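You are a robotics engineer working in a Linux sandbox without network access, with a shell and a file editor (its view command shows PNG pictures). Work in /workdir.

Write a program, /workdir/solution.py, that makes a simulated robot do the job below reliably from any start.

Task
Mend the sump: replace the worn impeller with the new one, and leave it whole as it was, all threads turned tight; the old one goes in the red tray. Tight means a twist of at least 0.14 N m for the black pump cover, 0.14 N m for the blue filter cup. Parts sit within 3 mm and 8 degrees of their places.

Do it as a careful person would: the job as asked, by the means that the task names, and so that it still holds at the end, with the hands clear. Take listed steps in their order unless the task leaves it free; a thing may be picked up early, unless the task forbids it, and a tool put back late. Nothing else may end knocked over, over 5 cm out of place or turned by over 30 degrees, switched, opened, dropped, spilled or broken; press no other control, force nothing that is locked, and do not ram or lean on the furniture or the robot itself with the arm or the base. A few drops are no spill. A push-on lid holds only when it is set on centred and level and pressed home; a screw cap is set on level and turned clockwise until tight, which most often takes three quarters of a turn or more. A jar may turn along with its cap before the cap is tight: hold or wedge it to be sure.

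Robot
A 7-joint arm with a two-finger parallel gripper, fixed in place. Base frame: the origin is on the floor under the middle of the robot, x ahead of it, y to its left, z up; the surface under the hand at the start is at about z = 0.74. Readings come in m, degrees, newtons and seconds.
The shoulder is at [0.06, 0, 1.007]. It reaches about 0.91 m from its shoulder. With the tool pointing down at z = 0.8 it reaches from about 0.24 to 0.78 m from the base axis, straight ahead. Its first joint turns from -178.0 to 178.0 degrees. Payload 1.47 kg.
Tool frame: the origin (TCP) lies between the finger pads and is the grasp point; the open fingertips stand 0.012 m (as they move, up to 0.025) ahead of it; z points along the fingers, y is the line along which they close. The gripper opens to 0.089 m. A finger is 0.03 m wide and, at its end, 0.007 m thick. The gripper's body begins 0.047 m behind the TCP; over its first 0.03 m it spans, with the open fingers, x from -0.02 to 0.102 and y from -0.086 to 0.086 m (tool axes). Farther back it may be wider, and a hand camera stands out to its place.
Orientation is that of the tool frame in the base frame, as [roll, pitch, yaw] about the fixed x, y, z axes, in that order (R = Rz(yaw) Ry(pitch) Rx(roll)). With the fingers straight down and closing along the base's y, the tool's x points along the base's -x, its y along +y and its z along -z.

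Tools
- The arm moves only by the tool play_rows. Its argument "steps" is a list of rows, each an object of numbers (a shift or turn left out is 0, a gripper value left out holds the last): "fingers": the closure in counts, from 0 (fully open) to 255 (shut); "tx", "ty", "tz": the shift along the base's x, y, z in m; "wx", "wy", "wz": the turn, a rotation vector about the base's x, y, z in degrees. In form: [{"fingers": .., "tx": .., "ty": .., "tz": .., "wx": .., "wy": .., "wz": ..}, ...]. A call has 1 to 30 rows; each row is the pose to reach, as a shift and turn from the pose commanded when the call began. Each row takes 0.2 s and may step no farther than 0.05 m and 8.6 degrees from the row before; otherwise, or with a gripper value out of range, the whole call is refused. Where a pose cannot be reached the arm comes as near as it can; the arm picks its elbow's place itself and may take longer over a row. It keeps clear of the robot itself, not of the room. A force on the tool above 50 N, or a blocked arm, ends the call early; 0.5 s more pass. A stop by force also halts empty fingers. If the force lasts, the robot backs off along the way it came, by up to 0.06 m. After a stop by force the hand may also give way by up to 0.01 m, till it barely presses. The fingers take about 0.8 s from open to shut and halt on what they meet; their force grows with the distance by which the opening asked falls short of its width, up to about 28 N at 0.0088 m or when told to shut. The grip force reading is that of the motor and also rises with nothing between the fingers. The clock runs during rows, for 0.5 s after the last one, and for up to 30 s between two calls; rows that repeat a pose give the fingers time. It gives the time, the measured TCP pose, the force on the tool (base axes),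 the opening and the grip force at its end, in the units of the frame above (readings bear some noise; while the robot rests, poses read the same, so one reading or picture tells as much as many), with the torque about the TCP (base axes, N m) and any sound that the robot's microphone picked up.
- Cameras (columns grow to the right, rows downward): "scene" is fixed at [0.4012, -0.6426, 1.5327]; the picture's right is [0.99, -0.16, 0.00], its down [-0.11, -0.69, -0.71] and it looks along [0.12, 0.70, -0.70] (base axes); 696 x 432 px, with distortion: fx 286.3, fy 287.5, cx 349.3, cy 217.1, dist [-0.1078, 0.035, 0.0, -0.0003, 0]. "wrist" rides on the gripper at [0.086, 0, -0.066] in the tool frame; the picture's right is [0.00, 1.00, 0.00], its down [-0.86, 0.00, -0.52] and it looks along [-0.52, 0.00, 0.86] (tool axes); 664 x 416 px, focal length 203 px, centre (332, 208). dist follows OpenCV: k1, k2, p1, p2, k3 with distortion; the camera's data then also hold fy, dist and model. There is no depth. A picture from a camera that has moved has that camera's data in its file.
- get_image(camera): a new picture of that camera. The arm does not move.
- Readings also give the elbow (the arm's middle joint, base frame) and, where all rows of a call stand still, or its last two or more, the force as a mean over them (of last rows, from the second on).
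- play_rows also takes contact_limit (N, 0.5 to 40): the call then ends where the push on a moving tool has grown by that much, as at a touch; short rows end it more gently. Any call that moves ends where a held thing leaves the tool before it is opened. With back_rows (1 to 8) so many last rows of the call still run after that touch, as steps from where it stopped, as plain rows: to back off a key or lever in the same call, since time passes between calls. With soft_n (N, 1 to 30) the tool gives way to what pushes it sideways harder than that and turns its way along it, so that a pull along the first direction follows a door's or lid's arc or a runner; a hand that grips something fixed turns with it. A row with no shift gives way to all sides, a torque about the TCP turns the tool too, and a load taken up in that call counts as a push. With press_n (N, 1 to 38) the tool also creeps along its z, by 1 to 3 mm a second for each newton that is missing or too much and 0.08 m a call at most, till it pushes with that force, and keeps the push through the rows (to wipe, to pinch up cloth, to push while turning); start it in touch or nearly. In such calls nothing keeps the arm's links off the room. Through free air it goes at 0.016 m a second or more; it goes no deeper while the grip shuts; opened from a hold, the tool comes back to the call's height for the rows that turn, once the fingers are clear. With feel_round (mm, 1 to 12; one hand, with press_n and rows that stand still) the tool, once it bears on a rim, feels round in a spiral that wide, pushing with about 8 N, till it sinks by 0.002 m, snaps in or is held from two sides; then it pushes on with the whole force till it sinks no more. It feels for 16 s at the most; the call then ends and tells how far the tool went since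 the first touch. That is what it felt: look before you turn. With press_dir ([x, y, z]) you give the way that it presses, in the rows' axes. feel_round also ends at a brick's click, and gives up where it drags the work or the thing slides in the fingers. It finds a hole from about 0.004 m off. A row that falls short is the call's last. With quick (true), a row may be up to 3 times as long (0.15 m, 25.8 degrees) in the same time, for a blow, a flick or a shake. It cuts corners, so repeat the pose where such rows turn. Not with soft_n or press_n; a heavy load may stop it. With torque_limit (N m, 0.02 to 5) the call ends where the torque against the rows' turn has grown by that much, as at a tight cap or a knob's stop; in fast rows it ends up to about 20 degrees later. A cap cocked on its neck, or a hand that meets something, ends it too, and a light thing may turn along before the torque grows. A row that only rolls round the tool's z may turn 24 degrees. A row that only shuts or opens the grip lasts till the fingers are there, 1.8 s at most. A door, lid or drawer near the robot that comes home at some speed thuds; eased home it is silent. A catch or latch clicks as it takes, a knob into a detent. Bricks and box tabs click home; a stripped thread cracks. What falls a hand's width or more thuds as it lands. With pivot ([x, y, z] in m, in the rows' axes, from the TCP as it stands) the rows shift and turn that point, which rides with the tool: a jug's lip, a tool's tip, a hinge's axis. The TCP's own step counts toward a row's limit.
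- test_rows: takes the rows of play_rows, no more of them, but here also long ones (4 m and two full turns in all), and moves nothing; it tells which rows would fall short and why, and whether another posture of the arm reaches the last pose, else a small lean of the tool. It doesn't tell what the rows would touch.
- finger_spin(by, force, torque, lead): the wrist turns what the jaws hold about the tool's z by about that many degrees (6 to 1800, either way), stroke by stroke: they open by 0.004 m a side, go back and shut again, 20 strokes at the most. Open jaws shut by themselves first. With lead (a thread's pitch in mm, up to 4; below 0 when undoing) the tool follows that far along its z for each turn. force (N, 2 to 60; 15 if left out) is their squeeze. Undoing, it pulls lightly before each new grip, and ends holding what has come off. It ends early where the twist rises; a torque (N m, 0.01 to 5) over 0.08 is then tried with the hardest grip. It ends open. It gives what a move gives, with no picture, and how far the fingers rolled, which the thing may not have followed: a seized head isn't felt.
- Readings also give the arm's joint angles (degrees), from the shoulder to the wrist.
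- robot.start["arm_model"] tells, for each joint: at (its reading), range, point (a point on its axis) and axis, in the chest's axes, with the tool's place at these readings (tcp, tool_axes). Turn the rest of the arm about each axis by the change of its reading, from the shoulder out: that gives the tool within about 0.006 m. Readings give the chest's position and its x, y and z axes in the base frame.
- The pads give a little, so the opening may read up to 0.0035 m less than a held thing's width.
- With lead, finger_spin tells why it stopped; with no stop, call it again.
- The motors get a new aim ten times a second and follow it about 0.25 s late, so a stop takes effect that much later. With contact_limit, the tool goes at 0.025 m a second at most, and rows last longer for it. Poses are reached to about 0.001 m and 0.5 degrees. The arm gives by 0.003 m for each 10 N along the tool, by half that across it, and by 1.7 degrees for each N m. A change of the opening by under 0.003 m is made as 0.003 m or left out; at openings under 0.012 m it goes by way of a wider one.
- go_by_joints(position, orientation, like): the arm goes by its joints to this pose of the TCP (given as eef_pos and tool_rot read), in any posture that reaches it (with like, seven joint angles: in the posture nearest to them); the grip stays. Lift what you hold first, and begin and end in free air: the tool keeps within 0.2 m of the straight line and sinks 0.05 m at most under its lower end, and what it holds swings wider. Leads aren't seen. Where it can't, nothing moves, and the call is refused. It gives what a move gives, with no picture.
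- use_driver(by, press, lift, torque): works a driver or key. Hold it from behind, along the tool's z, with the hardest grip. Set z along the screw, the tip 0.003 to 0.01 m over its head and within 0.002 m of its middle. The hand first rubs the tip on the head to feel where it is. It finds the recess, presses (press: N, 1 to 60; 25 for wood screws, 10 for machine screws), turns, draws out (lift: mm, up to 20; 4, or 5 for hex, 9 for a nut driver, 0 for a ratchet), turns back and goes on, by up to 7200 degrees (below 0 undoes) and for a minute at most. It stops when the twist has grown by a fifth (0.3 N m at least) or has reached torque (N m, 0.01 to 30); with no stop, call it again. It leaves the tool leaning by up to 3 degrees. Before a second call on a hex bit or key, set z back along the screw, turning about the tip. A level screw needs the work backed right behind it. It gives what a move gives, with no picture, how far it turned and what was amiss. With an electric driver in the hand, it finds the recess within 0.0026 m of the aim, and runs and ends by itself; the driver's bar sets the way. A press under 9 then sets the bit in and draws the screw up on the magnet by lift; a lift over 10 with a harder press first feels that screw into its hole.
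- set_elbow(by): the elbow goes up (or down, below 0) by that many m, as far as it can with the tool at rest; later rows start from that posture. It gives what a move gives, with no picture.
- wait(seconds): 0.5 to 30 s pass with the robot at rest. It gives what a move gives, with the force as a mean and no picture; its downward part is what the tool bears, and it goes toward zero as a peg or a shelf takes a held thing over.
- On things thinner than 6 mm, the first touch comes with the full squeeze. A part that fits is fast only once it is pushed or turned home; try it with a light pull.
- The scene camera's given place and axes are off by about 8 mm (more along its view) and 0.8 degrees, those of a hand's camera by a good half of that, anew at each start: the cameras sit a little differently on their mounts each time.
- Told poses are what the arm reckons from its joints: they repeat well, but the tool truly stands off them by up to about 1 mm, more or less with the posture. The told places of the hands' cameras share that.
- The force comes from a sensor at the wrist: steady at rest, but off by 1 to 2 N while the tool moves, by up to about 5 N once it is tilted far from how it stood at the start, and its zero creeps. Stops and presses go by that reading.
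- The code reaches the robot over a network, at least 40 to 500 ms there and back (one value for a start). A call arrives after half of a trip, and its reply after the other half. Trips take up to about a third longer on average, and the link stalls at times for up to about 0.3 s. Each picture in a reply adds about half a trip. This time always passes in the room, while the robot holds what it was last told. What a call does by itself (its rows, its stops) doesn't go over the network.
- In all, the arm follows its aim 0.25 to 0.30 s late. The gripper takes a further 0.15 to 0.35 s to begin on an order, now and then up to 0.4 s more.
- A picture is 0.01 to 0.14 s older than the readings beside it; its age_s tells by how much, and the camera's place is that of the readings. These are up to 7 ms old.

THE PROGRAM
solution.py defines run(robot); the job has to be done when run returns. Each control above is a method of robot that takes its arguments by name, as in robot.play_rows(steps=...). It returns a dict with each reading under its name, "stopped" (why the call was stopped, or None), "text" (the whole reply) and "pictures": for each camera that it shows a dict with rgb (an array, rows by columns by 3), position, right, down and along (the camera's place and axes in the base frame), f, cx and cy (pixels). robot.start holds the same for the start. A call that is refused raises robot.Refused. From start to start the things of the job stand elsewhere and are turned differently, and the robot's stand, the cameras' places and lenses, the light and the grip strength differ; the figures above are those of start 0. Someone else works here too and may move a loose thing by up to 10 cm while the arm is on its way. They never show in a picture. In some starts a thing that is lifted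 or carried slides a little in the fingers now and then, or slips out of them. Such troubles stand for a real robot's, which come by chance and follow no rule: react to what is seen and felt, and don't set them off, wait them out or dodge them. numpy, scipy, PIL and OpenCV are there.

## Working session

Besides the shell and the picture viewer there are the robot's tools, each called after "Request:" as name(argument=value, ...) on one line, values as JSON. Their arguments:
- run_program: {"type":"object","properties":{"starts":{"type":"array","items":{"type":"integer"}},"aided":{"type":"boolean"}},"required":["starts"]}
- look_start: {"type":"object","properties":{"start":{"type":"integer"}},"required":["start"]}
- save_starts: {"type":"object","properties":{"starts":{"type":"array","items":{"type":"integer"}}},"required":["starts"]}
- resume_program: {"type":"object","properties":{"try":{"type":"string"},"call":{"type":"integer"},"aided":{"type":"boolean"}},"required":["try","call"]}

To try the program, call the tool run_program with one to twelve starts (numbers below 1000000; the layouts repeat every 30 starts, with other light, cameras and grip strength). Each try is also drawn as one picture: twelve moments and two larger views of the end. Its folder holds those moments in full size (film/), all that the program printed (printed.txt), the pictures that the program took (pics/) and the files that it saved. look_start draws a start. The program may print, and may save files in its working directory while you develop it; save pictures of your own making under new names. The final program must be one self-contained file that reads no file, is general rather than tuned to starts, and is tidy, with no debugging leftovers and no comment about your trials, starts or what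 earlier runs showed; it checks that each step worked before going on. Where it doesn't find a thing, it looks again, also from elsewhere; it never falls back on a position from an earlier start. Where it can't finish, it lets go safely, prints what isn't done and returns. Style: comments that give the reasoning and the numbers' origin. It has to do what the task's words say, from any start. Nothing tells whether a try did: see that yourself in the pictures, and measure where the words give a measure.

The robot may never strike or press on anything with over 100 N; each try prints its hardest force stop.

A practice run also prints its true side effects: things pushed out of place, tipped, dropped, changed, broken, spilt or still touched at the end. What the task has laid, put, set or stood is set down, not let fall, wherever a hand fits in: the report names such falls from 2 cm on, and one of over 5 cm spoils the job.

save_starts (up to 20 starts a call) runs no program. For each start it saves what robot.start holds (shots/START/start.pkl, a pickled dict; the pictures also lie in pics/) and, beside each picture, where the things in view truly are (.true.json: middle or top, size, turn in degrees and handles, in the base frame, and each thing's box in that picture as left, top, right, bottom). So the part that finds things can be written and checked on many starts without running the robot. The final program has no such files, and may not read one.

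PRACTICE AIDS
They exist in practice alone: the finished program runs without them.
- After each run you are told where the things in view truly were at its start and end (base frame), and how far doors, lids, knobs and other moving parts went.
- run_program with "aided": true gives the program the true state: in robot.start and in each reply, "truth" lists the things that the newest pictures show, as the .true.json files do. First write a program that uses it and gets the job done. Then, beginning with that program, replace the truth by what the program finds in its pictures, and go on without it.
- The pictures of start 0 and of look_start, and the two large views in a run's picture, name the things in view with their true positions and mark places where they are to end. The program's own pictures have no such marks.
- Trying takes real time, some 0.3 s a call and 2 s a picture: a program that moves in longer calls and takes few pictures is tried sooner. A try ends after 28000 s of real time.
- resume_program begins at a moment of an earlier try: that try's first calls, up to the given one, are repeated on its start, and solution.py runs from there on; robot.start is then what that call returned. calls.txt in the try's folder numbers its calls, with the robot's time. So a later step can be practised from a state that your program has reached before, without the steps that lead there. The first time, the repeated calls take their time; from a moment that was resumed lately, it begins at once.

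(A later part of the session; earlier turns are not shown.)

Request:
run_program(starts=[30,31,32,33,34,35,36,37,38,39,40,41], aided=true)

```text
start 30: the program ran to its end; ended at 981 s after 443 calls; force stops 0; side effects: none; picture: runs/030_start30/film.png
truly, at the start (base frame, m): new impeller middle [0.58, -0.467, 0.752], turned 61.0 degrees; steel screen middle [0.65, -0.26, 0.821], turned -90.0 degrees; yellow bearing ring middle [0.65, -0.26, 0.85], turned -90.0 degrees; grey spray arm middle [0.65, -0.26, 0.864], turned -90.0 degrees; black pump cover middle [0.65, -0.26, 0.83], turned -90.0 degrees; blue filter cup middle [0.584, -0.26, 0.805], turned -90.0 degrees; red hub cap middle [0.65, -0.26, 0.882], turned -90.0 degrees; sump tray top [0.76, 0.04, 0.744], turned -90.0 degrees
truly, at the end (base frame, m): steel screen middle [0.65, -0.26, 0.821], turned -90.0 degrees; grey spray arm middle [0.65, -0.26, 0.864], turned -90.0 degrees; black pump cover middle [0.65, -0.26, 0.83], turned -88.0 degrees; blue filter cup middle [0.584, -0.26, 0.805], turned -94.0 degrees; red hub cap middle [0.65, -0.26, 0.882], turned -90.0 degrees; worn impeller middle [0.76, 0.04, 0.756], turned 3.0 degrees; sump tray top [0.76, 0.04, 0.744], turned -90.0 degrees; red tray middle [0.76, 0.04, 0.752], turned -90.0 degrees
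The black pump cover is tight: 0.26 N m after 356 degrees.
The blue filter cup is tight: 0.39 N m after 361 degrees.
The sump is mended and whole; the worn impeller lies in the red tray.

start 31: the program ran to its end; ended at 1054 s after 466 calls; force stops 0; side effects: none; picture: runs/030_start31/film.png
truly, at the start (base frame, m): new impeller middle [0.418, -0.54, 0.752], turned -131.0 degrees; steel screen middle [0.65, -0.36, 0.821], turned -90.0 degrees; grey spray arm middle [0.65, -0.36, 0.864], turned -90.0 degrees; black pump cover middle [0.65, -0.36, 0.83], turned -90.0 degrees; blue filter cup middle [0.584, -0.36, 0.805], turned -90.0 degrees; red hub cap middle [0.65, -0.36, 0.882], turned -90.0 degrees; sump tray top [0.76, -0.06, 0.744], turned -90.0 degrees
truly, at the end (base frame, m): steel screen middle [0.65, -0.36, 0.821], turned -90.0 degrees; yellow bearing ring middle [0.65, -0.361, 0.85], turned -90.0 degrees; grey spray arm middle [0.65, -0.36, 0.864], turned -90.0 degrees; black pump cover middle [0.65, -0.36, 0.83], turned -87.0 degrees; blue filter cup middle [0.584, -0.36, 0.805], turned -103.0 degrees; red hub cap middle [0.65, -0.36, 0.882], turned -90.0 degrees; worn impeller middle [0.761, -0.06, 0.756], turned -6.0 degrees; sump tray top [0.76, -0.06, 0.744], turned -90.0 degrees; red tray middle [0.76, -0.06, 0.752], turned -90.0 degrees
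The black pump cover is tight: 0.26 N m after 355 degrees.
The blue filter cup is tight: 0.26 N m after 372 degrees.
The grey spray arm left the fingers.
The sump is mended and whole; the worn impeller lies in the red tray.

start 32: the program ran to its end; ended at 808 s after 437 calls; force stops 0; side effects: none; picture: runs/030_start32/film.png
truly, at the start (base frame, m): new impeller middle [0.549, -0.4, 0.752], turned 24.0 degrees; steel screen middle [0.65, -0.26, 0.821], turned -90.0 degrees; yellow bearing ring middle [0.65, -0.26, 0.85], turned -90.0 degrees; grey spray arm middle [0.65, -0.26, 0.864], turned -90.0 degrees; black pump cover middle [0.65, -0.26, 0.83], turned -90.0 degrees; blue filter cup middle [0.584, -0.26, 0.805], turned -90.0 degrees; red hub cap middle [0.65, -0.26, 0.882], turned -90.0 degrees; sump tray top [0.76, 0.04, 0.744], turned -90.0 degrees
truly, at the end (base frame, m): steel screen middle [0.65, -0.26, 0.821], turned -90.0 degrees; grey spray arm middle [0.65, -0.261, 0.864], turned -90.0 degrees; blue filter cup middle [0.584, -0.26, 0.805], turned -93.0 degrees; red hub cap middle [0.65, -0.26, 0.882], turned -90.0 degrees; worn impeller middle [0.761, 0.041, 0.756], turned 4.0 degrees; sump tray top [0.76, 0.04, 0.744], turned -90.0 degrees; red tray middle [0.76, 0.04, 0.752], turned -90.0 degrees
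The black pump cover is tight: 0.26 N m after 362 degrees.
The blue filter cup is tight: 0.28 N m after 360 degrees.
The sump is mended and whole; the worn impeller lies in the red tray.

start 33: the program ran to its end; ended at 965 s after 488 calls; force stops 0; side effects: none; picture: runs/030_start33/film.png
truly, at the start (base frame, m): new impeller middle [0.463, -0.126, 0.752], turned -121.0 degrees; steel screen middle [0.65, -0.21, 0.821], turned -90.0 degrees; yellow bearing ring middle [0.65, -0.21, 0.85], turned -90.0 degrees; grey spray arm middle [0.65, -0.21, 0.864], turned -90.0 degrees; black pump cover middle [0.65, -0.21, 0.83], turned -90.0 degrees; blue filter cup middle [0.584, -0.21, 0.805], turned -90.0 degrees; red hub cap middle [0.65, -0.21, 0.882], turned -90.0 degrees; sump tray top [0.76, 0.09, 0.744], turned -90.0 degrees; red tray middle [0.76, 0.09, 0.752], turned -90.0 degrees
truly, at the end (base frame, m): steel screen middle [0.65, -0.211, 0.821], turned -91.0 degrees; grey spray arm middle [0.65, -0.211, 0.864], turned -90.0 degrees; black pump cover middle [0.65, -0.21, 0.83], turned -86.0 degrees; blue filter cup middle [0.584, -0.21, 0.805], turned -85.0 degrees; red hub cap middle [0.65, -0.21, 0.882], turned -90.0 degrees; worn impeller middle [0.76, 0.09, 0.756], turned 8.0 degrees; sump tray top [0.76, 0.09, 0.744], turned -90.0 degrees; red tray middle [0.76, 0.09, 0.752], turned -90.0 degrees
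The blue filter cup left the fingers.
Trouble: the new impeller has moved.
Trouble: the fingers did not get the new impeller.
Trouble: the fingers did not get the new impeller.
The black pump cover is tight: 0.26 N m after 354 degrees.
The blue filter cup is tight: 0.26 N m after 353 degrees.
The sump is mended and whole; the worn impeller lies in the red tray.

start 34: the program ran to its end; ended at 890 s after 450 calls; force stops 0; side effects: none; picture: runs/030_start34/film.png
truly, at the start (base frame, m): new impeller middle [0.607, -0.344, 0.752], turned 100.0 degrees; steel screen middle [0.65, -0.06, 0.821], turned -90.0 degrees; grey spray arm middle [0.65, -0.06, 0.864], turned -90.0 degrees; black pump cover middle [0.65, -0.06, 0.83], turned -90.0 degrees; blue filter cup middle [0.584, -0.06, 0.805], turned -90.0 degrees; red hub cap middle [0.65, -0.06, 0.882], turned -90.0 degrees; sump tray top [0.76, 0.24, 0.744], turned -90.0 degrees
truly, at the end (base frame, m): steel screen middle [0.65, -0.061, 0.821], turned -90.0 degrees; grey spray arm middle [0.65, -0.061, 0.864], turned -90.0 degrees; blue filter cup middle [0.584, -0.06, 0.805], turned -94.0 degrees; worn impeller middle [0.76, 0.24, 0.756], turned 19.0 degrees; sump tray top [0.76, 0.24, 0.744], turned -90.0 degrees; red tray middle [0.76, 0.24, 0.752], turned -90.0 degrees
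The black pump cover is tight: 0.44 N m after 362 degrees.
The blue filter cup is tight: 0.33 N m after 361 degrees.
The sump is mended and whole; the worn impeller lies in the red tray.

start 35: the program ran to its end; ended at 837 s after 447 calls; force stops 0; side effects: none; picture: runs/030_start35/film.png
truly, at the start (base frame, m): new impeller middle [0.639, -0.499, 0.752], turned -24.0 degrees; steel screen middle [0.65, -0.26, 0.821], turned -90.0 degrees; yellow bearing ring middle [0.65, -0.26, 0.85], turned -90.0 degrees; grey spray arm middle [0.65, -0.26, 0.864], turned -90.0 degrees; black pump cover middle [0.65, -0.26, 0.83], turned -90.0 degrees; blue filter cup middle [0.584, -0.26, 0.805], turned -90.0 degrees; red hub cap middle [0.65, -0.26, 0.882], turned -90.0 degrees; sump tray top [0.76, 0.04, 0.744], turned -90.0 degrees
truly, at the end (base frame, m): steel screen middle [0.65, -0.26, 0.821], turned -90.0 degrees; yellow bearing ring middle [0.65, -0.26, 0.85], turned -90.0 degrees; grey spray arm middle [0.65, -0.261, 0.864], turned -90.0 degrees; black pump cover middle [0.65, -0.26, 0.83], turned -86.0 degrees; blue filter cup middle [0.584, -0.26, 0.805], turned -89.0 degrees; red hub cap middle [0.65, -0.26, 0.882], turned -90.0 degrees; worn impeller middle [0.762, 0.038, 0.756], turned 2.0 degrees; sump tray top [0.76, 0.04, 0.744], turned -90.0 degrees; red tray middle [0.76, 0.04, 0.752], turned -90.0 degrees
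The black pump cover is tight: 0.26 N m after 356 degrees.
The blue filter cup is tight: 0.27 N m after 356 degrees.
The sump is mended and whole; the worn impeller lies in the red tray.

start 36: the program ran to its end; ended at 827 s after 447 calls; force stops 0; side effects: none; picture: runs/030_start36/film.png
truly, at the start (base frame, m): new impeller middle [0.439, -0.143, 0.752], turned 126.0 degrees; steel screen middle [0.65, -0.16, 0.821], turned -90.0 degrees; yellow bearing ring middle [0.65, -0.16, 0.85], turned -90.0 degrees; grey spray arm middle [0.65, -0.16, 0.864], turned -90.0 degrees; black pump cover middle [0.65, -0.16, 0.83], turned -90.0 degrees; blue filter cup middle [0.584, -0.16, 0.805], turned -90.0 degrees; red hub cap middle [0.65, -0.16, 0.882], turned -90.0 degrees; sump tray top [0.76, 0.14, 0.744], turned -90.0 degrees
truly, at the end (base frame, m): steel screen middle [0.65, -0.161, 0.821], turned -90.0 degrees; grey spray arm middle [0.65, -0.161, 0.864], turned -90.0 degrees; blue filter cup middle [0.584, -0.16, 0.805], turned -94.0 degrees; red hub cap middle [0.65, -0.16, 0.882], turned -90.0 degrees; worn impeller middle [0.759, 0.14, 0.756], turned 12.0 degrees; sump tray top [0.76, 0.14, 0.744], turned -90.0 degrees; red tray middle [0.76, 0.14, 0.752], turned -90.0 degrees
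The black pump cover is tight: 0.26 N m after 362 degrees.
Trouble: the steel screen has moved.
The blue filter cup is tight: 0.26 N m after 364 degrees.
The sump is mended and whole; the worn impeller lies in the red tray.

start 37: the program ran to its end; ended at 985 s after 471 calls; force stops 0; side effects: none; picture: runs/030_start37/film.png
truly, at the start (base frame, m): new impeller middle [0.681, -0.54, 0.752], turned 77.0 degrees; steel screen middle [0.65, -0.26, 0.821], turned -90.0 degrees; grey spray arm middle [0.65, -0.26, 0.864], turned -90.0 degrees; black pump cover middle [0.65, -0.26, 0.83], turned -90.0 degrees; blue filter cup middle [0.584, -0.26, 0.805], turned -90.0 degrees; red hub cap middle [0.65, -0.26, 0.882], turned -90.0 degrees; sump tray top [0.76, 0.04, 0.744], turned -90.0 degrees
truly, at the end (base frame, m): steel screen middle [0.65, -0.26, 0.821], turned -90.0 degrees; grey spray arm middle [0.65, -0.261, 0.864], turned -90.0 degrees; blue filter cup middle [0.584, -0.26, 0.805], turned -93.0 degrees; red hub cap middle [0.65, -0.26, 0.882], turned -90.0 degrees; worn impeller middle [0.76, 0.04, 0.756], turned 2.0 degrees; sump tray top [0.76, 0.04, 0.744], turned -90.0 degrees; red tray middle [0.76, 0.04, 0.752], turned -90.0 degrees
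The black pump cover is tight: 0.35 N m after 362 degrees.
The blue filter cup is tight: 0.26 N m after 360 degrees.
The sump is mended and whole; the worn impeller lies in the red tray.

start 38: the program ran to its end; ended at 906 s after 473 calls; force stops 0; side effects: none; picture: runs/030_start38/film.png
truly, at the start (base frame, m): new impeller middle [0.464, -0.358, 0.752], turned -115.0 degrees; steel screen middle [0.65, -0.26, 0.821], turned -90.0 degrees; yellow bearing ring middle [0.65, -0.26, 0.85], turned -90.0 degrees; grey spray arm middle [0.65, -0.26, 0.864], turned -90.0 degrees; black pump cover middle [0.65, -0.26, 0.83], turned -90.0 degrees; blue filter cup middle [0.584, -0.26, 0.805], turned -90.0 degrees; red hub cap middle [0.65, -0.26, 0.882], turned -90.0 degrees; sump tray top [0.76, 0.04, 0.744], turned -90.0 degrees
truly, at the end (base frame, m): steel screen middle [0.65, -0.26, 0.821], turned -90.0 degrees; yellow bearing ring middle [0.65, -0.26, 0.85], turned -90.0 degrees; grey spray arm middle [0.651, -0.26, 0.864], turned -90.0 degrees; black pump cover middle [0.65, -0.26, 0.83], turned -93.0 degrees; blue filter cup middle [0.584, -0.26, 0.805], turned -94.0 degrees; red hub cap middle [0.65, -0.26, 0.882], turned -90.0 degrees; worn impeller middle [0.76, 0.042, 0.756], turned 4.0 degrees; sump tray top [0.76, 0.04, 0.744], turned -90.0 degrees; red tray middle [0.76, 0.04, 0.752], turned -90.0 degrees
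The black pump cover is tight: 0.40 N m after 363 degrees.
Trouble: the steel screen has moved.
The blue filter cup is tight: 0.39 N m after 360 degrees.
The sump is mended and whole; the worn impeller lies in the red tray.

start 39: the program ran to its end; ended at 852 s after 464 calls; force stops 0; side effects: none; picture: runs/030_start39/film.png
truly, at the start (base frame, m): new impeller middle [0.677, -0.372, 0.752], turned -10.0 degrees; steel screen middle [0.65, -0.21, 0.821], turned -90.0 degrees; yellow bearing ring middle [0.65, -0.21, 0.85], turned -90.0 degrees; grey spray arm middle [0.65, -0.21, 0.864], turned -90.0 degrees; black pump cover middle [0.65, -0.21, 0.83], turned -90.0 degrees; blue filter cup middle [0.584, -0.21, 0.805], turned -90.0 degrees; red hub cap middle [0.65, -0.21, 0.882], turned -90.0 degrees; sump tray top [0.76, 0.09, 0.744], turned -90.0 degrees
truly, at the end (base frame, m): steel screen middle [0.65, -0.21, 0.821], turned -90.0 degrees; yellow bearing ring middle [0.65, -0.21, 0.85], turned -90.0 degrees; grey spray arm middle [0.65, -0.21, 0.864], turned -90.0 degrees; black pump cover middle [0.65, -0.21, 0.83], turned -94.0 degrees; blue filter cup middle [0.584, -0.21, 0.805], turned -93.0 degrees; red hub cap middle [0.65, -0.21, 0.882], turned -90.0 degrees; worn impeller middle [0.761, 0.089, 0.756], turned 7.0 degrees; sump tray top [0.76, 0.09, 0.744], turned -90.0 degrees; red tray middle [0.76, 0.09, 0.752], turned -90.0 degrees
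The black pump cover is tight: 0.34 N m after 362 degrees.
Trouble: the steel screen has moved.
The blue filter cup is tight: 0.26 N m after 357 degrees.
The sump is mended and whole; the worn impeller lies in the red tray.

start 40: the program ran to its end; ended at 965 s after 421 calls; force stops 0; side effects: none; picture: runs/030_start40/film.png
truly, at the start (base frame, m): new impeller middle [0.449, -0.365, 0.752], turned 160.0 degrees; steel screen middle [0.65, -0.31, 0.821], turned -90.0 degrees; grey spray arm middle [0.65, -0.31, 0.864], turned -90.0 degrees; black pump cover middle [0.65, -0.31, 0.83], turned -90.0 degrees; blue filter cup middle [0.584, -0.31, 0.805], turned -90.0 degrees; red hub cap middle [0.65, -0.31, 0.882], turned -90.0 degrees; sump tray top [0.76, -0.01, 0.744], turned -90.0 degrees
truly, at the end (base frame, m): steel screen middle [0.651, -0.31, 0.821], turned -90.0 degrees; grey spray arm middle [0.65, -0.31, 0.864], turned -90.0 degrees; blue filter cup middle [0.584, -0.31, 0.805], turned -86.0 degrees; red hub cap middle [0.65, -0.31, 0.882], turned -90.0 degrees; worn impeller middle [0.761, -0.01, 0.756], turned -1.0 degrees; sump tray top [0.76, -0.01, 0.744], turned -90.0 degrees; red tray middle [0.76, -0.01, 0.752], turned -90.0 degrees
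The black pump cover is tight: 0.26 N m after 357 degrees.
The blue filter cup is tight: 0.27 N m after 354 degrees.
The sump is mended and whole; the worn impeller lies in the red tray.

start 41: the program ran to its end; ended at 283 s after 119 calls; force stops 0; side effects: none; picture: runs/030_start41/film.png
truly, at the start (base frame, m): new impeller middle [0.473, -0.306, 0.752], turned 13.0 degrees; steel screen middle [0.65, -0.31, 0.821], turned -90.0 degrees; yellow bearing ring middle [0.65, -0.31, 0.85], turned -90.0 degrees; grey spray arm middle [0.65, -0.31, 0.864], turned -90.0 degrees; black pump cover middle [0.65, -0.31, 0.83], turned -90.0 degrees; blue filter cup middle [0.584, -0.31, 0.805], turned -90.0 degrees; red hub cap middle [0.65, -0.31, 0.882], turned -90.0 degrees; sump tray top [0.76, -0.01, 0.744], turned -90.0 degrees
truly, at the end (base frame, m): new impeller middle [0.473, -0.306, 0.752], turned 13.0 degrees; steel screen middle [0.65, -0.311, 0.821], turned -89.0 degrees; yellow bearing ring middle [0.609, -0.09, 0.746], turned -90.0 degrees; grey spray arm middle [0.37, -0.241, 0.748], turned -90.0 degrees; black pump cover middle [0.65, -0.31, 0.83], turned -90.0 degrees; blue filter cup middle [0.445, -0.361, 0.765], turned -111.0 degrees; red hub cap middle [0.46, -0.19, 0.748], turned -90.0 degrees; sump tray top [0.76, -0.01, 0.744], turned -90.0 degrees
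The blue filter cup left the fingers.
Trouble: the blue filter cup is out of reach.
Trouble: the blue filter cup is out of reach.
Trouble: the blue filter cup is out of reach.
Trouble: the blue filter cup is out of reach.
Trouble: the blue filter cup is out of reach.
Giving up: the blue filter cup is out of reach. Not done: taking off the blue filter cup; taking off the steel screen; taking off the black pump cover; laying the worn impeller in the red tray; fitting the new impeller; fitting the black pump cover; fitting the steel screen; fitting the blue filter cup; fitting the yellow bearing ring; fitting the grey spray arm; fitting the red hub cap and pressing it home; making sure that the worn impeller is still in the tray.
```

```bash
cd /workdir; grep -n "" runs/030_start41/events.txt | sed -n '25,80p' | cut -c1-220
```

```text
25:[21 51] < plan_grip [  0.6497  -0.3101   0.8998 -90.2241   0.       0.       0.026 ] 
26:[23 54]   loc cap 1 sp 0.006 q 0.57 [0.6499, -0.3098, 0.8813] yaw -90.2 tilt 0.0 d [0.2, 0.3, 0.0] err [-0.1, 0.2, -0.7] y -90.0 t 0 0.5s
27:[27 59]   loc cap 1 sp 0.004 q 0.56 [0.6502, -0.3102, 0.8813] yaw -90.2 tilt 0.0 d [0.3, -0.3, 0.0] err [0.2, -0.2, -0.7] y -90.0 t 0 0.3s
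28:[28 61]     {} None ['heard: pop'] [0.6508, -0.3098, 0.9247] [-0.1, 0.1, 0.0]
29:[30 64]   loc cap 1 sp 0.01 q 0.71 [0.46, -0.1902, 0.7734] yaw -90.2 tilt 0.1 d [-0.0, -0.2, 0.3] err [-0.0, -0.2, 0.4] y -90.0 t 0 0.5s
30:[31 68]     {'contact_limit': 3.5} row 15: touch; the commanded pose now lies on the row's line [] [0.4604, -0.1897, 0.7668] [0.2, 0.1, 0.4]
31:[35 73]   loc cap 1 sp 0.015 q 0.53 [0.46, -0.1898, 0.7483] yaw -90.2 tilt 0.0 d [0.0, 0.4, 0.0] err [-0.0, 0.2, 0.3] y -90.0 t 0 0.4s
32:[35 73] > take_off grey spray arm
33:[37 77]   loc arm 1 sp 0.015 q 0.57 [0.6494, -0.3102, 0.8638] yaw -90.4 tilt 0.0 d [-0.1, 0.4, 0.0] err [-0.6, -0.2, -0.2] y -90.0 t 0 0.9s
34:[37 77] > plan_grip grey spray arm
35:[37 77] < plan_grip [  0.6494  -0.3102   0.8818 -90.3725   0.       0.       0.047 ] 
36:[39 79]   loc arm 1 sp 0.006 q 0.56 [0.6493, -0.3102, 0.8638] yaw -90.5 tilt 0.0 d [-0.1, -0.1, 0.0] err [-0.7, -0.2, -0.2] y -90.0 t 0 0.3s
37:[43 85]   loc arm 1 sp 0.004 q 0.53 [0.6503, -0.3101, 0.8638] yaw -90.2 tilt 0.0 d [1.0, 0.1, 0.0] err [0.3, -0.1, -0.2] y -90.0 t 0 0.7s
38:[46 92]   loc arm 1 sp 0.01 q 0.84 [0.3705, -0.2402, 0.7728] yaw -90.2 tilt 0.2 d [-0.0, -0.0, 0.1] err [-0.5, -0.2, -0.2] y -90.0 t 0 0.6s
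39:[47 96]     {'contact_limit': 3.5} row 15: touch; the commanded pose now lies on the row's line [] [0.3701, -0.2406, 0.7661] [0.2, 0.1, 0.3]
40:[51 101]   loc arm 1 sp 0.015 q 0.62 [0.3695, -0.2411, 0.7478] yaw -90.3 tilt 0.0 d [-1.0, -0.9, 0.0] err [-0.5, -0.1, -0.2] y -90.0 t 0 1.9s
41:[51 101] > take_off yellow bearing ring
42:[53 106]   loc ring 1 sp 0.015 q 0.69 [0.6499, -0.3107, 0.8498] yaw -90.2 tilt 0.0 d [0.4, -0.1, 0.0] err [-0.1, -0.7, -0.2] y -90.0 t 0 0.3s
43:[53 106] > plan_grip yellow bearing ring
44:[53 106] < plan_grip [  0.6499  -0.3107   0.8703 -90.2241   0.       0.       0.036 ] 
45:[55 108]   loc ring 1 sp 0.006 q 0.70 [0.6499, -0.3106, 0.8498] yaw -90.2 tilt 0.0 d [-0.0, 0.1, 0.0] err [-0.1, -0.6, -0.2] y -90.0 t 0 0.3s
46:[59 115]   loc ring 1 sp 0.004 q 0.60 [0.6508, -0.3106, 0.8498] yaw -90.2 tilt 0.0 d [0.9, 0.1, 0.0] err [0.8, -0.6, -0.2] y -90.0 t 0 0.3s
47:[62 120]   loc ring 1 sp 0.01 q 0.65 [0.6098, -0.0898, 0.7703] yaw -90.2 tilt 0.9 d [0.0, 0.3, 0.1] err [-0.2, 0.2, -0.7] y -90.0 t 0 0.2s
48:[63 124]     {'contact_limit': 3.5} row 16: touch; the commanded pose now lies on the row's line [] [0.6105, -0.0905, 0.7664] [0.3, 0.1, 0.7]
49:[67 129]   loc ring 1 sp 0.015 q 0.58 [0.6093, -0.0901, 0.7458] yaw -90.2 tilt 0.0 d [-0.5, -0.4, 0.0] err [0.3, -0.1, -0.2] y -90.0 t 0 0.4s
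50:[67 129] > take_off blue filter cup
51:[69 133]   loc cup 1 sp 0.015 q 0.67 [0.5836, -0.3105, 0.8046] yaw -91.1 tilt 0.0 d [0.1, -0.2, -0.0] err [-0.4, -0.5, -0.5] y -90.0 t 0 0.4s
52:[69 133] > plan_grip blue filter cup
53:[69 133] < plan_grip [  0.5836  -0.3105   0.8458 -91.1196   0.       0.       0.012 ] 
54:[71 135]   loc cup 1 sp 0.006 q 0.68 [0.5841, -0.3105, 0.8046] yaw -91.1 tilt 0.0 d [0.4, -0.0, 0.0] err [0.1, -0.5, -0.5] y -90.0 t 0 0.4s
55:[75 141]   loc cup 1 sp 0.004 q 0.62 [0.5839, -0.3099, 0.8046] yaw -91.7 tilt 0.0 d [-0.2, 0.7, 0.0] err [-0.1, 0.1, -0.5] y -90.0 t 0 0.3s
56:[75 141] > comes_free
57:[77 143] < comes_free 0.0 
58:[77 143] > wind
59:[87 168] < wind 372.0 
60:[87 168] > comes_free
61:[88 169] < comes_free 1.0 
62:[90 173]     {} row 9: the held thing left the tool; the commanded pose is n [] [0.4821, -0.4185, 0.8382] [0.4, 0.3, 0.3]
63:[90 173] ! take_off stopped in row 9: the held thing left the tool; the commanded pose is now the measured one
64:[91 175] > take_off blue filter cup
65:[101 194]   loc cup 3 sp 0.13 q 0.14 [0.4553, -0.3652, 0.7685] yaw -9.1 tilt 0.0 d [-27.8, 52.5, -0.0] err [10.3, -4.2, 3.5] y -111.0 t 80 4.5s
66:[101 194]   loc cup 3 sp 0.003 q 0.07 [0.5818, -0.3102, 0.8061] yaw -89.6 tilt 0.0 d [-1.7, 0.1, 1.6] err [136.8, 50.8, 41.1] y -111.0 t 80 0.5s
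67:[101 194]   loc cup 3 sp 0.13 q 0.22 [0.4435, -0.3611, 0.7805] yaw -68.9 tilt 46.1 d [-39.5, 56.5, 11.9] err [-1.5, -0.1, 15.5] y -111.0 t 80 7.5s
68:[101 194]   loc cup 3 sp 0.05 q 0.02 [0.5833, -0.3104, 0.789] yaw -88.9 tilt 0.6 d [-0.2, -0.1, -0.6] err [138.3, 50.6, 24.0] y -111.0 t 80 3.7s
69:[101 194]   loc cup 3 sp 0.027000000000000003 q 0.52 [0.4454, -0.3616, 0.7647] yaw 70.6 tilt 79.4 d [21.4, -9.6, -3.9] err [0.4, -0.6, -0.3] y -111.0 t 80 7.8s
70:[101 194]   loc cup 3 sp 0.07 q 0.07 [0.5817, -0.3097, 0.8061] yaw -89.3 tilt 1.0 d [-1.8, 0.6, 1.5] err [136.7, 51.3, 41.1] y -111.0 t 80 8.0s
71:[101 194]   loc cup 3 sp 0.13 q 0.53 [0.4454, -0.3616, 0.7647] yaw 70.7 tilt 79.3 d [-37.7, 56.1, -3.8] err [0.4, -0.6, -0.3] y -111.0 t 80 8.3s
72:[101 194]   loc cup 3 sp 0.012 q 0.53 [0.4454, -0.3616, 0.7647] yaw 70.7 tilt 79.3 d [0.0, 0.0, -0.0] err [0.4, -0.6, -0.3] y -111.0 t 80 3.6s
73:[101 194]   loc cup 3 sp 0.012 q 0.31 [0.4622, -0.3694, 0.762] yaw 71.9 tilt 102.7 d [0.3, -0.4, 0.7] err [17.2, -8.4, -3.0] y -111.0 t 80 2.5s
74:[108 237]   loc cup 3 sp 0.015 q 0.52 [0.4449, -0.361, 0.7633] yaw 70.3 tilt 79.5 d [-0.4, 0.6, -1.4] err [-0.1, 0.0, -1.7] y -111.0 t 80 1.4s
75:[108 237]   loc cup 3 sp 0.13 q 0.15 [0.4382, -0.3586, 0.7686] yaw 67.3 tilt 0.0 d [-7.1, 2.9, 0.0] err [-6.8, 2.4, 3.6] y -111.0 t 80 2.8s
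76:[108 237]   loc cup 3 sp 0.003 q 0.05 [0.5842, -0.3092, 0.8043] yaw 71.5 tilt 0.0 d [0.7, 1.1, -0.2] err [139.2, 51.8, 39.3] y -111.0 t 80 0.5s
77:[108 237]   loc cup 3 sp 0.13 q 0.15 [0.4447, -0.362, 0.7686] yaw 67.6 tilt 0.1 d [-0.7, -0.4, 0.1] err [-0.3, -1.0, 3.6] y -111.0 t 80 6.9s
78:[108 237]   loc cup 3 sp 0.05 q 0.04 [0.5836, -0.3114, 0.7887] yaw 71.2 tilt 0.9 d [0.1, -1.0, -0.9] err [138.6, 49.6, 23.7] y -111.0 t 80 2.8s
79:[108 237]   loc cup 3 sp 0.027000000000000003 q 0.51 [0.4449, -0.361, 0.7633] yaw 71.0 tilt 79.4 d [16.9, -5.0, -5.2] err [-0.1, 0.0, -1.7] y -111.0 t 80 7.8s
80:[108 237]   loc cup 3 sp 0.07 q 0.05 [0.5839, -0.3097, 0.8047] yaw 70.3 tilt 0.8 d [0.4, 0.6, 0.2] err [138.9, 51.3, 39.7] y -111.0 t 80 17.6s
```

View /workdir/runs/030_start41/film.png

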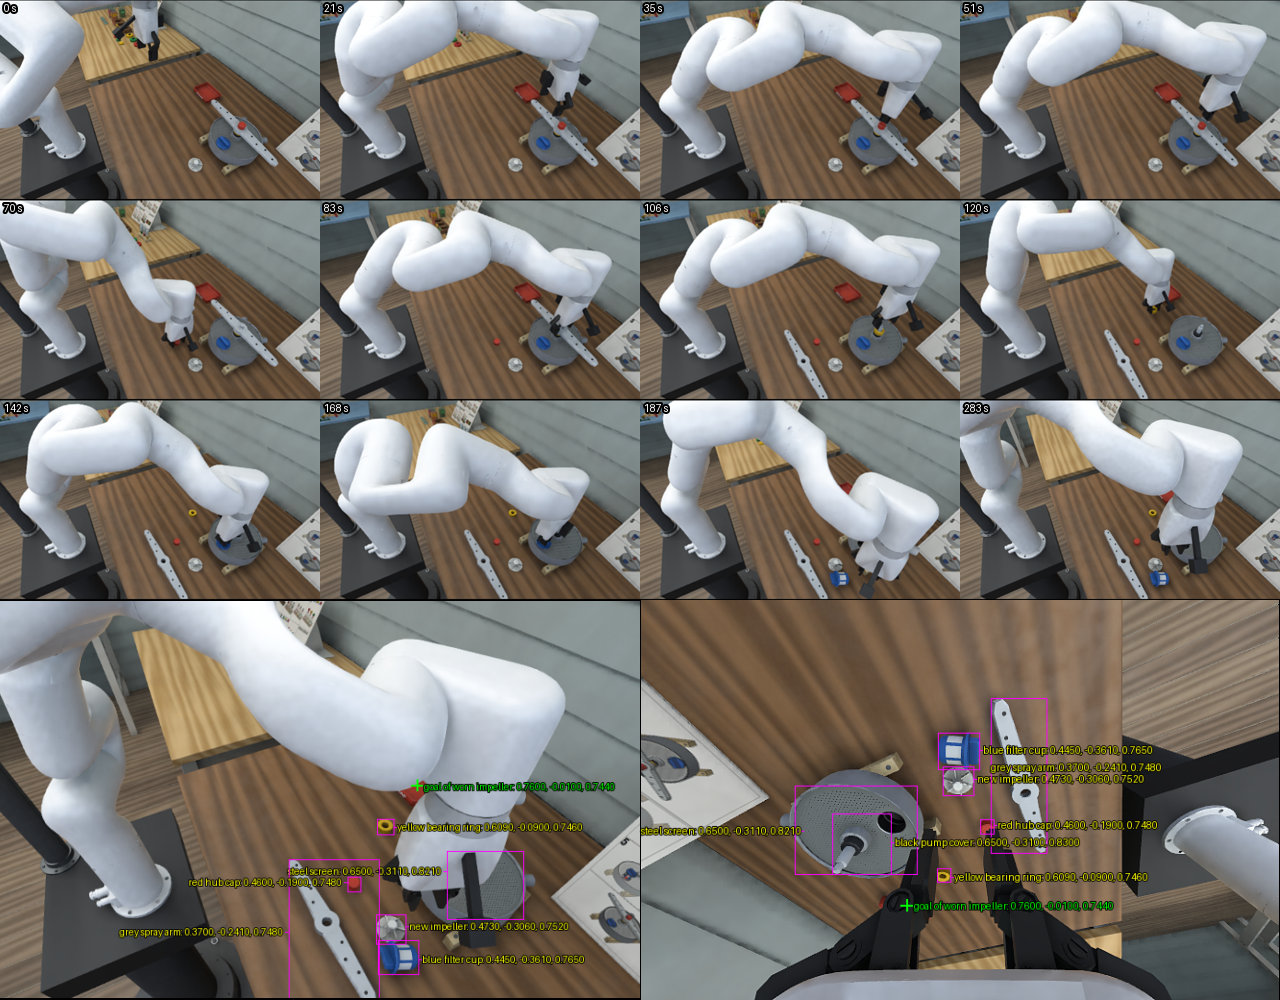

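```bash
cd /workdir; cat dev/parts.py; cat dev/v.py dev/t7.py dev/t6.py dev/cases.py
```

```text
# ---------------------------------------------------------------------------------------------------------------------
# The parts. Their sizes (mm) are measured on them: widths between the jaws, heights by touch, the rest in pictures.
# ---------------------------------------------------------------------------------------------------------------------

class Thing:
    """A part's model, with its origin under the middle of its foot.

    period: the turn after which it looks the same (0 if it is round).
    seat: where its foot is in the whole sump; that frame stands on the bench, with the filter cup toward -y.
    neck, waist: the height at which it is taken and its width there, from above and from the side."""

    def __init__(self, name, solids, colour, period=0, seat=None, neck=(0, 0), waist=None):
        self.name, self.solids, self.colour, self.period = name, solids, colour, period
        self.neck, self.waist = np.array(neck) * MM, np.array(waist or neck) * MM
        self.seat = None if seat is None else frame(np.array(seat) * MM)
        self.height = max(solid.high for solid in solids)
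        self.middle = np.array([0, 0, self.height / 2])
        self.edges = np.concatenate([solid.edges for solid in solids])
        self.radius = np.linalg.norm(self.edges[:, 0, :2], axis=1).max()
        # Shuffled, so that the first few points are a fair sample of all.
        self.flesh = RANDOM.permutation(np.concatenate([solid.lattice(3 * MM) for solid in solids]))


def impeller(name, colour):
    """A plate with a slot underneath for the shaft's blade, a hub and six vanes."""
    plate = [Disc(27, 0, 2.5), box(-3.5, 3.5, -2.5, 2.5, 0, 1, rims="b")]
    hub = [Disc(9, 0, 24, ""), Disc(8, 24, 25, "t")]
    vanes = [box(8, 26.5, 2.2, 3.8, 2.5, 10, rims="t", turn=turn) for turn in range(0, 360, 60)]
    return Thing(name, plate + hub + vanes, colour, period=60, seat=(0, 0, 38), neck=(19, 18), waist=(1, 54))


def spray_arm():
    """A hub with two tapering blades, each with four nozzles."""
    outline = [(20, -17.5), (148, -11), (162, -4), (162, 4), (148, 11), (20, 17.5)]
    blades = [Slab(outline, 2, 14, turn=turn) for turn in (0, 180)]
    nozzles = [Disc(3, 16, 16, "t", at=(side * x, side * y))
               for side in (1, -1) for x, y in ((48, 5), (78, -5), (108, 5), (143, -3))]
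    return Thing("grey spray arm", [Disc(23.5, 0, 16, "tbi", bore=9.5), *blades, *nozzles],
                 "pale", period=180, seat=(0, 0, 116), neck=(6, 47))


WORN, NEW, ARM = impeller("worn impeller", "brown"), impeller("new impeller", "pale"), spray_arm()
CAP = Thing("red hub cap", [Disc(13, 0, 15.5, "b"), Disc(5.3, 0, 1, "b"), Disc(11.3, 15.5, 17, "t")],
            "red", seat=(0, 0, 133), neck=(7, 26))
RING = Thing("yellow bearing ring", [Disc(18, 0, 12, "tbi", bore=9.4)], "yellow", seat=(0, 0, 104), neck=(6.5, 36))
# The cup is turned by the bar on its lid.
CUP = Thing("blue filter cup",
            [Disc(20.5, 0, 39, "b"), Disc(27, 39, 41.5), box(-21, 21, -5.5, 5.5, 41.5, 57.5, rims="t")],
            "blue", period=180, seat=(0, -66, 36), neck=(50, 12), waist=(39, 54))
# The screen is taken by its collar. Its hole for the cup lets it fit one way only.
SCREEN = Thing("steel screen",
               [Disc(95, 0, 3, "t", bore=15.5), Disc(21, 3, 18, "tbi", bore=15.5), Disc(22.5, 3, 3, "t", at=(0, -66))],
               "pale", period=360, seat=(0, 0, 72), neck=(10, 42))
# The cover is a hollow base, a tower by which it is turned, and the spindle for ring, arm and cap.
COVER = Thing("black pump cover",
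              [Disc(41, 0, 31.5), Disc(36.5, 0, 1, "b"), Disc(14.8, 31.5, 67.5, "t"), Disc(8, 68, 96),
               Disc(5, 96, 107, "t")],
              "black", seat=(0, 0, 36), neck=(47, 30), waist=(52, 30))
# The bowl, with the pump's neck inside it, the two rails on which it stands and a box round its hose stubs.
BOWL = Thing("sump",
             [Disc(100, 30, 80, "t", bore=97), Disc(100, 0, 36, ""), Disc(35, 36, 47, "ti", bore=32.5),
              *[box(x, x + 22, -105, 105, 0, 30, rims="") for x in (-85, 63)], box(-70, 70, 90, 122, 30, 62, rims="")],
             "pale", period=360)
TRAY = Thing("red tray",
             [box(-60, 60, -50, 50, 0, 4, rims="b"),
              *[box(-x, x, y - 3, y, 4, 25, rims="t", turn=turn)
                for x, y, turn in ((60, 50, 0), (50, 60, 90), (60, 50, 180), (50, 60, 270))]],
             "red", period=180)

STACK = (CAP, ARM, RING, CUP, SCREEN, COVER)  # in the order in which they come off
THREADED = (CUP, COVER)
PITCH = 0.004  # both threads take one turn and rise by this much in it

TIPS = 0.0245  # how far the fingertips stand ahead of the TCP at openings under 0.04 m (0.012 m when wide open)
PAD = 0.020  # where a thing is held: just behind the tips, which then stay clear of what lies under it


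def fingers(gap):
    """The two fingers in the tool's frame: 30 mm wide, reaching back 47 mm to the body and thickening toward it."""
    half, tip = gap / MM / 2, np.interp(gap, [0.04, 0.06, 0.089], [TIPS / MM, 21, 12])
    return [box(-15, 15, *sorted((side * half, side * (half + thick))), -47, end, rims="")
            for side in (1, -1) for thick, end in ((8, tip), (15, tip - 16), (32, tip - 45))]


@functools.lru_cache(64)
def hand_points(gap):
    """Points on the hand in the tool's frame: those of the fingers, and those of the rest. The rest is the body with
    the camera (from the gripper's data), the wrist, and the camera's line of sight to the pads, which has to stay
    free too if a grip is to be checked."""
    body = [box(-20, 102, -45, 45, -100, -47), box(-20, 20, -86, 86, -77, -47),
            Disc(50, -200, -90), Disc(125, -300, -200)]
    sight = np.linspace([0.045, 0, -0.025], [0.086, 0, -0.066], 6)
    return (np.concatenate([solid.lattice(9 * MM) for solid in fingers(gap)]),
            np.concatenate([sight, *[solid.lattice(22 * MM) for solid in body]]))
import sys; sys.path.insert(0,'/workdir/dev')
from ds import *
for f in ('shapes','parts','sight','motion','job'): exec(open(f'/workdir/dev/{f}.py').read())
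np.set_printoptions(precision=3,suppress=True,linewidth=170)
PART=dict(cap=CAP,arm=ARM,ring=RING,cup=CUP,screen=SCREEN,cover=COVER,worn=WORN,new=NEW,tray=TRAY,bowl=BOWL)
BYNAME={t.name:t for t in PART.values()}
def view_of(e):
    v=View(e['pic'],e['mount'],e['gap'],wood_colour(e['pic']['rgb']) if e['wood'] is None else e['wood']); v.camera=v.told@e['err']; return v
def others_of(e): return [(BYNAME[n],p) for n,p in e['places'].items()]
def draw(v,things,sc=3,others=(),half=70,centre=None):
    im=cv2.resize(np.clip(v.rgb*1.15,0,255).astype(np.uint8),None,fx=sc,fy=sc,interpolation=cv2.INTER_CUBIC)
    for t,p in things:
        ed=v.visible(t,p,[*things,*others]); px=v.project(carried(p,ed[:,0]))
        for q in px: cv2.circle(im,tuple(np.round((q+.5)*sc-.5).astype(int).tolist()),1,(0,255,0),-1)
    c=v.project(carried(things[0][1],np.array([things[0][0].middle])))[0] if centre is None else v.project(np.array([centre]))[0]
    x,y=np.clip(np.round(c-half).astype(int),0,v.size-2*half)*sc
    return im[y:y+2*half*sc,x:x+2*half*sc]
exec(open('/workdir/dev/t6.py').read().split("if __name__")[0].replace("return j","j.unknown=np.zeros(CELLS,bool); return j"))
def job_for(r,e):
    j=job_of(e); j.unknown=cv2.imread(f'/workdir/runs/{r}/map.png')[...,0]>0; return j
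if __name__=='__main__':
    d=load('028_start25'); es=[e for e in d if 136<e['call']<288]; T=COVER; tr=np.array([.358,-.386,.768])
    groups=[]; 
    for e in es:
        p=e['pic']['position']; z=e['places'][T.name][:3,3]
        if groups and np.allclose(groups[-1][0]['places'][T.name],e['places'][T.name]) and abs(groups[-1][-1]['pic']['position'][2]-p[2])<.06 and len(groups[-1])<3: groups[-1].append(e)
        else: groups.append([e])
    for g in groups:
        j=job_for('028_start25',g[0]); wide=g[0]['pic']['position'][2]>1.1; vs=[view_of(e) for e in g]
        p=j.patches(T,vs,j.places[T][:3,3],.6 if wide else .25)
        print(g[0]['call'],len(g),'wide' if wide else 'near',j.places[T][:2,3],'peak %.2f'%j.peak,[(q[:2,3]-tr[:2]).round(3) for q in p])
    for r,k,es in sum([cases(p) for p in ('025','026','027','028')],[]):
        t=truth(es,k); T=PART[k]
        if t is None: continue
        j=job_for(r,es[0]); p=j.patches(T,[view_of(e) for e in es],j.places[T][:3,3],.25)
        print(r,k,'tilt',t['tilt'],'z',t['centre'][2],'inbowl' if np.linalg.norm(t['centre'][:2]-j.places[BOWL][:2,3])<.1 else '','peak %.2f'%j.peak,[(q[:2,3]-t['centre'][:2]).round(3) for q in p])
import os; os.environ['OPENBLAS_NUM_THREADS']='1'
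exec(open('/workdir/dev/cases.py').read())
import time,sys
cv2.setNumThreads(1)
def job_of(e):
    j=Job.__new__(Job); j.bench=e['bench']; j.places=dict(others_of(e)); S=e['places']['sump']; j.seats={t:S@t.seat for t in (*STACK,WORN,NEW)}; return j
if __name__=='__main__':
  n=0
  for i,(r,k,es) in enumerate(sum([cases(p) for p in sys.argv[2:]],[])):
    t=truth(es,k); T=PART[k]; t0=time.time()
    if t is None or t['tilt']<3 or t['centre'][2]<.7: continue
    n+=1
    if n%2!=int(sys.argv[1]): continue
    j=job_of(es[0]); j.unknown=cv2.imread(f'/workdir/runs/{r}/map.png')[...,0]>0
    p,q=j.whereabouts(T,[view_of(e) for e in es]); err=np.linalg.norm(carried(p,T.middle)-t['centre'])*1e3
    print(i,r,k,'tilt',t['tilt'],'%.0f q %.2f err %.1f %.0fs'%(tilt(p),q,err,time.time()-t0),'' if err<4 and abs(tilt(p)-t['tilt'])<7 else '<<<<',flush=True)
exec(open('/workdir/dev/v.py').read())
import re,glob
KEY={n:k for k,n in NAMES.items()}
def cases(prefix):
    """(run, key, the three views' entries) for every fall"""
    out=[]
    for run in sorted(glob.glob(f'/workdir/runs/{prefix}_*')):
        r=run.split('/')[-1]; d=load(r); calls=[int(m) for m in re.findall(r'\[(\d+) \d+\] (?:! DROP|    \{.*left the tool)',open(run+'/events.txt').read())]
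        names=re.findall(r'The (.*) left the fingers',open(run+'/printed.txt').read())
        for c,n in zip(calls,names):
            es=[e for e in d if e['call']>c][KEY[n]=='worn':][:3]
            if len(es)==3: out.append((r,KEY[n],es))
    return out
def truth(es,k):
    return next((e['T'][k] for e in es if k in e['T']),None)
```

```bash
cd /workdir; cat dev/shapes.py
```

```text
"""Mends the sump: takes it apart, lays the worn impeller in the red tray, fits the new one and builds it up again.

Each part holds down or covers the next, so they come off in the order hub cap, spray arm, bearing ring, filter cup,
screen, pump cover. They are stood on bare bench and go back in the reverse order.

Everything is found in the wrist camera's pictures, by laying the edges of simple solid models on the edges seen.
The parts fit with about 0.5 mm of play, far less than the camera's given place is off, so the camera is first
calibrated on the sump itself. Loose things may be moved, slide in the fingers or fall, so each is looked for anew
before a grip and measured in the fingers before it is fitted. A step that fails its check raises Trouble and is
begun again from what the pictures show then.

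Lengths are in m (in mm where solids are drawn up), angles in degrees; poses are 4 x 4 matrices in the base frame.
"""

import contextlib
import copy
import functools
import itertools

import cv2
import numpy as np
from scipy.spatial.transform import Rotation

MM = 0.001
RANDOM = np.random.default_rng(0)


# ---------------------------------------------------------------------------------------------------------------------
# Poses and solids
# ---------------------------------------------------------------------------------------------------------------------

def frame(place=(0, 0, 0), turn=(0, 0, 0)):
    """A pose from a place and a rotation vector."""
    pose = np.eye(4)
    pose[:3, :3] = Rotation.from_rotvec(turn, degrees=True).as_matrix()
    pose[:3, 3] = place
    return pose


def spun(degrees):
    """A turn about z."""
    return frame(turn=(0, 0, degrees))


def carried(pose, points):
    """Points given in a pose's own frame, in the frame round it."""
    return points @ pose[:3, :3].T + pose[:3, 3]


def heading(pose):
    return np.degrees(np.arctan2(pose[1, 0], pose[0, 0]))


def tilt(pose):
    return np.degrees(np.arccos(np.clip(pose[2, 2], -1, 1)))


def nearest(angle, to, period=360):
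    """The angle, changed by whole periods to come nearest to another."""
    return angle + period * round((to - angle) / period)


class Solid:
    """A flat outline drawn up from one height to another. Its edges are rows of [point, direction, normal of one
    face, normal of the other]; an edge shows where one of its faces is turned to the eye. Each kind of solid gives
    its `extent` and, by outside(xy), how far points lie outside its outline."""

    def __init__(self, low, high):
        self.low, self.high = low * MM, high * MM

    def lattice(self, pitch):
        """Points that fill the solid, about `pitch` apart."""
        spans = (*self.extent.T, (self.low, self.high))
        xs, ys, levels = (np.linspace(a, b, int((b - a) / pitch) + 2) for a, b in spans)
        xy = np.stack(np.meshgrid(xs, ys), -1).reshape(-1, 2)
        xy = xy[self.outside(xy) < 0.5 * MM]
        return np.c_[np.tile(xy, (len(levels), 1)), np.repeat(levels, len(xy))]

    def holds(self, points):
        return (self.outside(points[:, :2]) < 0) & (points[:, 2] > self.low) & (points[:, 2] < self.high)

    def rims(self, points, normals, which):
        """The edges round the outline, at the top (t) and the bottom (b)."""
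        rows = [np.zeros((0, 4, 3))]
        for letter, z, up in (("t", self.high, 1), ("b", self.low, -1)):
            if letter in which:
                edge = np.zeros((len(points), 4, 3))
                edge[:, 0, :2], edge[:, 0, 2] = points, z
                edge[:, 1, :2] = normals[:, ::-1] * [-1, 1]
                edge[:, 2, :2], edge[:, 3, 2] = normals, up
                rows.append(edge)
        return np.concatenate(rows)

    def flanks(self, eye):
        """The edges that only this eye sees; flat walls have none."""
        return np.zeros((0, 4, 3))


class Disc(Solid):
    """A cylinder or, with a bore, a tube. `rims` names the edges that show: t(op), b(ottom), i(nner top)."""

    def __init__(self, radius, low, high, rims="tb", bore=0, at=(0, 0)):
        super().__init__(low, high)
        self.radius, self.bore, self.at = radius * MM, bore * MM, np.array(at) * MM
        self.extent = self.at + [[-self.radius], [self.radius]]
        self.edges = np.r_[self.circle(self.radius, 1, rims), self.circle(self.bore, -1, "t" if "i" in rims else "")]

    def circle(self, radius, side, which):
        # The count grows with the root of the radius, so that big rims do not outvote small ones.
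        angles = np.linspace(0, 2 * np.pi, int(8 * np.sqrt(radius / MM)) + 8, endpoint=False)
        ways = np.c_[np.cos(angles), np.sin(angles)]
        return self.rims(self.at + radius * ways, side * ways, which)

    def outside(self, xy):
        r = np.linalg.norm(xy - self.at, axis=-1)
        return np.maximum(r - self.radius, self.bore - r) if self.bore else r - self.radius

    def flanks(self, eye):
        """The two lines where the round wall turns away from the eye."""
        way = eye[:2] - self.at
        heights = np.arange(self.low + 2 * MM, self.high - MM, 2 * MM)
        if np.linalg.norm(way) <= self.radius or not len(heights):
            return super().flanks(eye)
        angles = np.arctan2(way[1], way[0]) + np.array([-1, 1]) * np.arccos(self.radius / np.linalg.norm(way))
        edge = np.zeros((2, len(heights), 4, 3))
        edge[..., 0, :2] = (self.at + self.radius * np.c_[np.cos(angles), np.sin(angles)])[:, None]
        edge[..., 0, 2], edge[..., 1, 2] = heights, 1
        return edge.reshape(-1, 4, 3)


class Slab(Solid):
    """A prism whose corners go anticlockwise round a convex outline."""

    def __init__(self, corners, low, high, rims="tb", turn=0):
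        super().__init__(low, high)
        self.corners = np.array(corners, float) @ spun(turn)[:2, :2].T * MM
        self.extent = np.array([self.corners.min(axis=0), self.corners.max(axis=0)])
        sides = np.roll(self.corners, -1, axis=0) - self.corners
        lengths = np.linalg.norm(sides, axis=1)
        self.normals = sides[:, ::-1] * [1, -1] / lengths[:, None]
        counts = np.round(lengths / max(3 * MM, lengths.max() / 24)).astype(int)
        side = np.repeat(np.arange(len(sides)), counts)
        shares = np.concatenate([(np.arange(n) + 0.5) / max(n, 1) for n in counts])
        self.edges = self.rims(self.corners[side] + shares[:, None] * sides[side], self.normals[side], rims)

    def outside(self, xy):
        return (xy @ self.normals.T - np.sum(self.normals * self.corners, axis=1)).max(axis=-1)


def box(x0, x1, y0, y1, low, high, **more):
    return Slab([(x0, y0), (x1, y0), (x1, y1), (x0, y1)], low, high, **more)


def hidden(solids, points, eye):
    """Which points have one of the solids between them and the eye (all in the solids' frame). A ray's first 1.5 mm
    do not count, so that no edge is hidden by its own solid."""
    rays = eye - points
    rise = np.where(np.abs(rays[:, 2]) < 1e-6, 1e-6, rays[:, 2])
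    first = 1.5 * MM / np.linalg.norm(rays, axis=1)
    result = np.zeros(len(points), bool)
    for solid in solids:
        ends = (np.array([[solid.low], [solid.high]]) - points[:, 2]) / rise
        near, far = np.maximum(ends.min(axis=0), first), np.minimum(ends.max(axis=0), 1)
        crossing = np.flatnonzero(near < far)
        along = np.linspace(near[crossing], far[crossing], 16)
        inside = solid.outside(points[crossing, :2] + along[..., None] * rays[crossing, :2]) < -0.2 * MM
        result[crossing] |= inside.any(axis=0)
    return result
```

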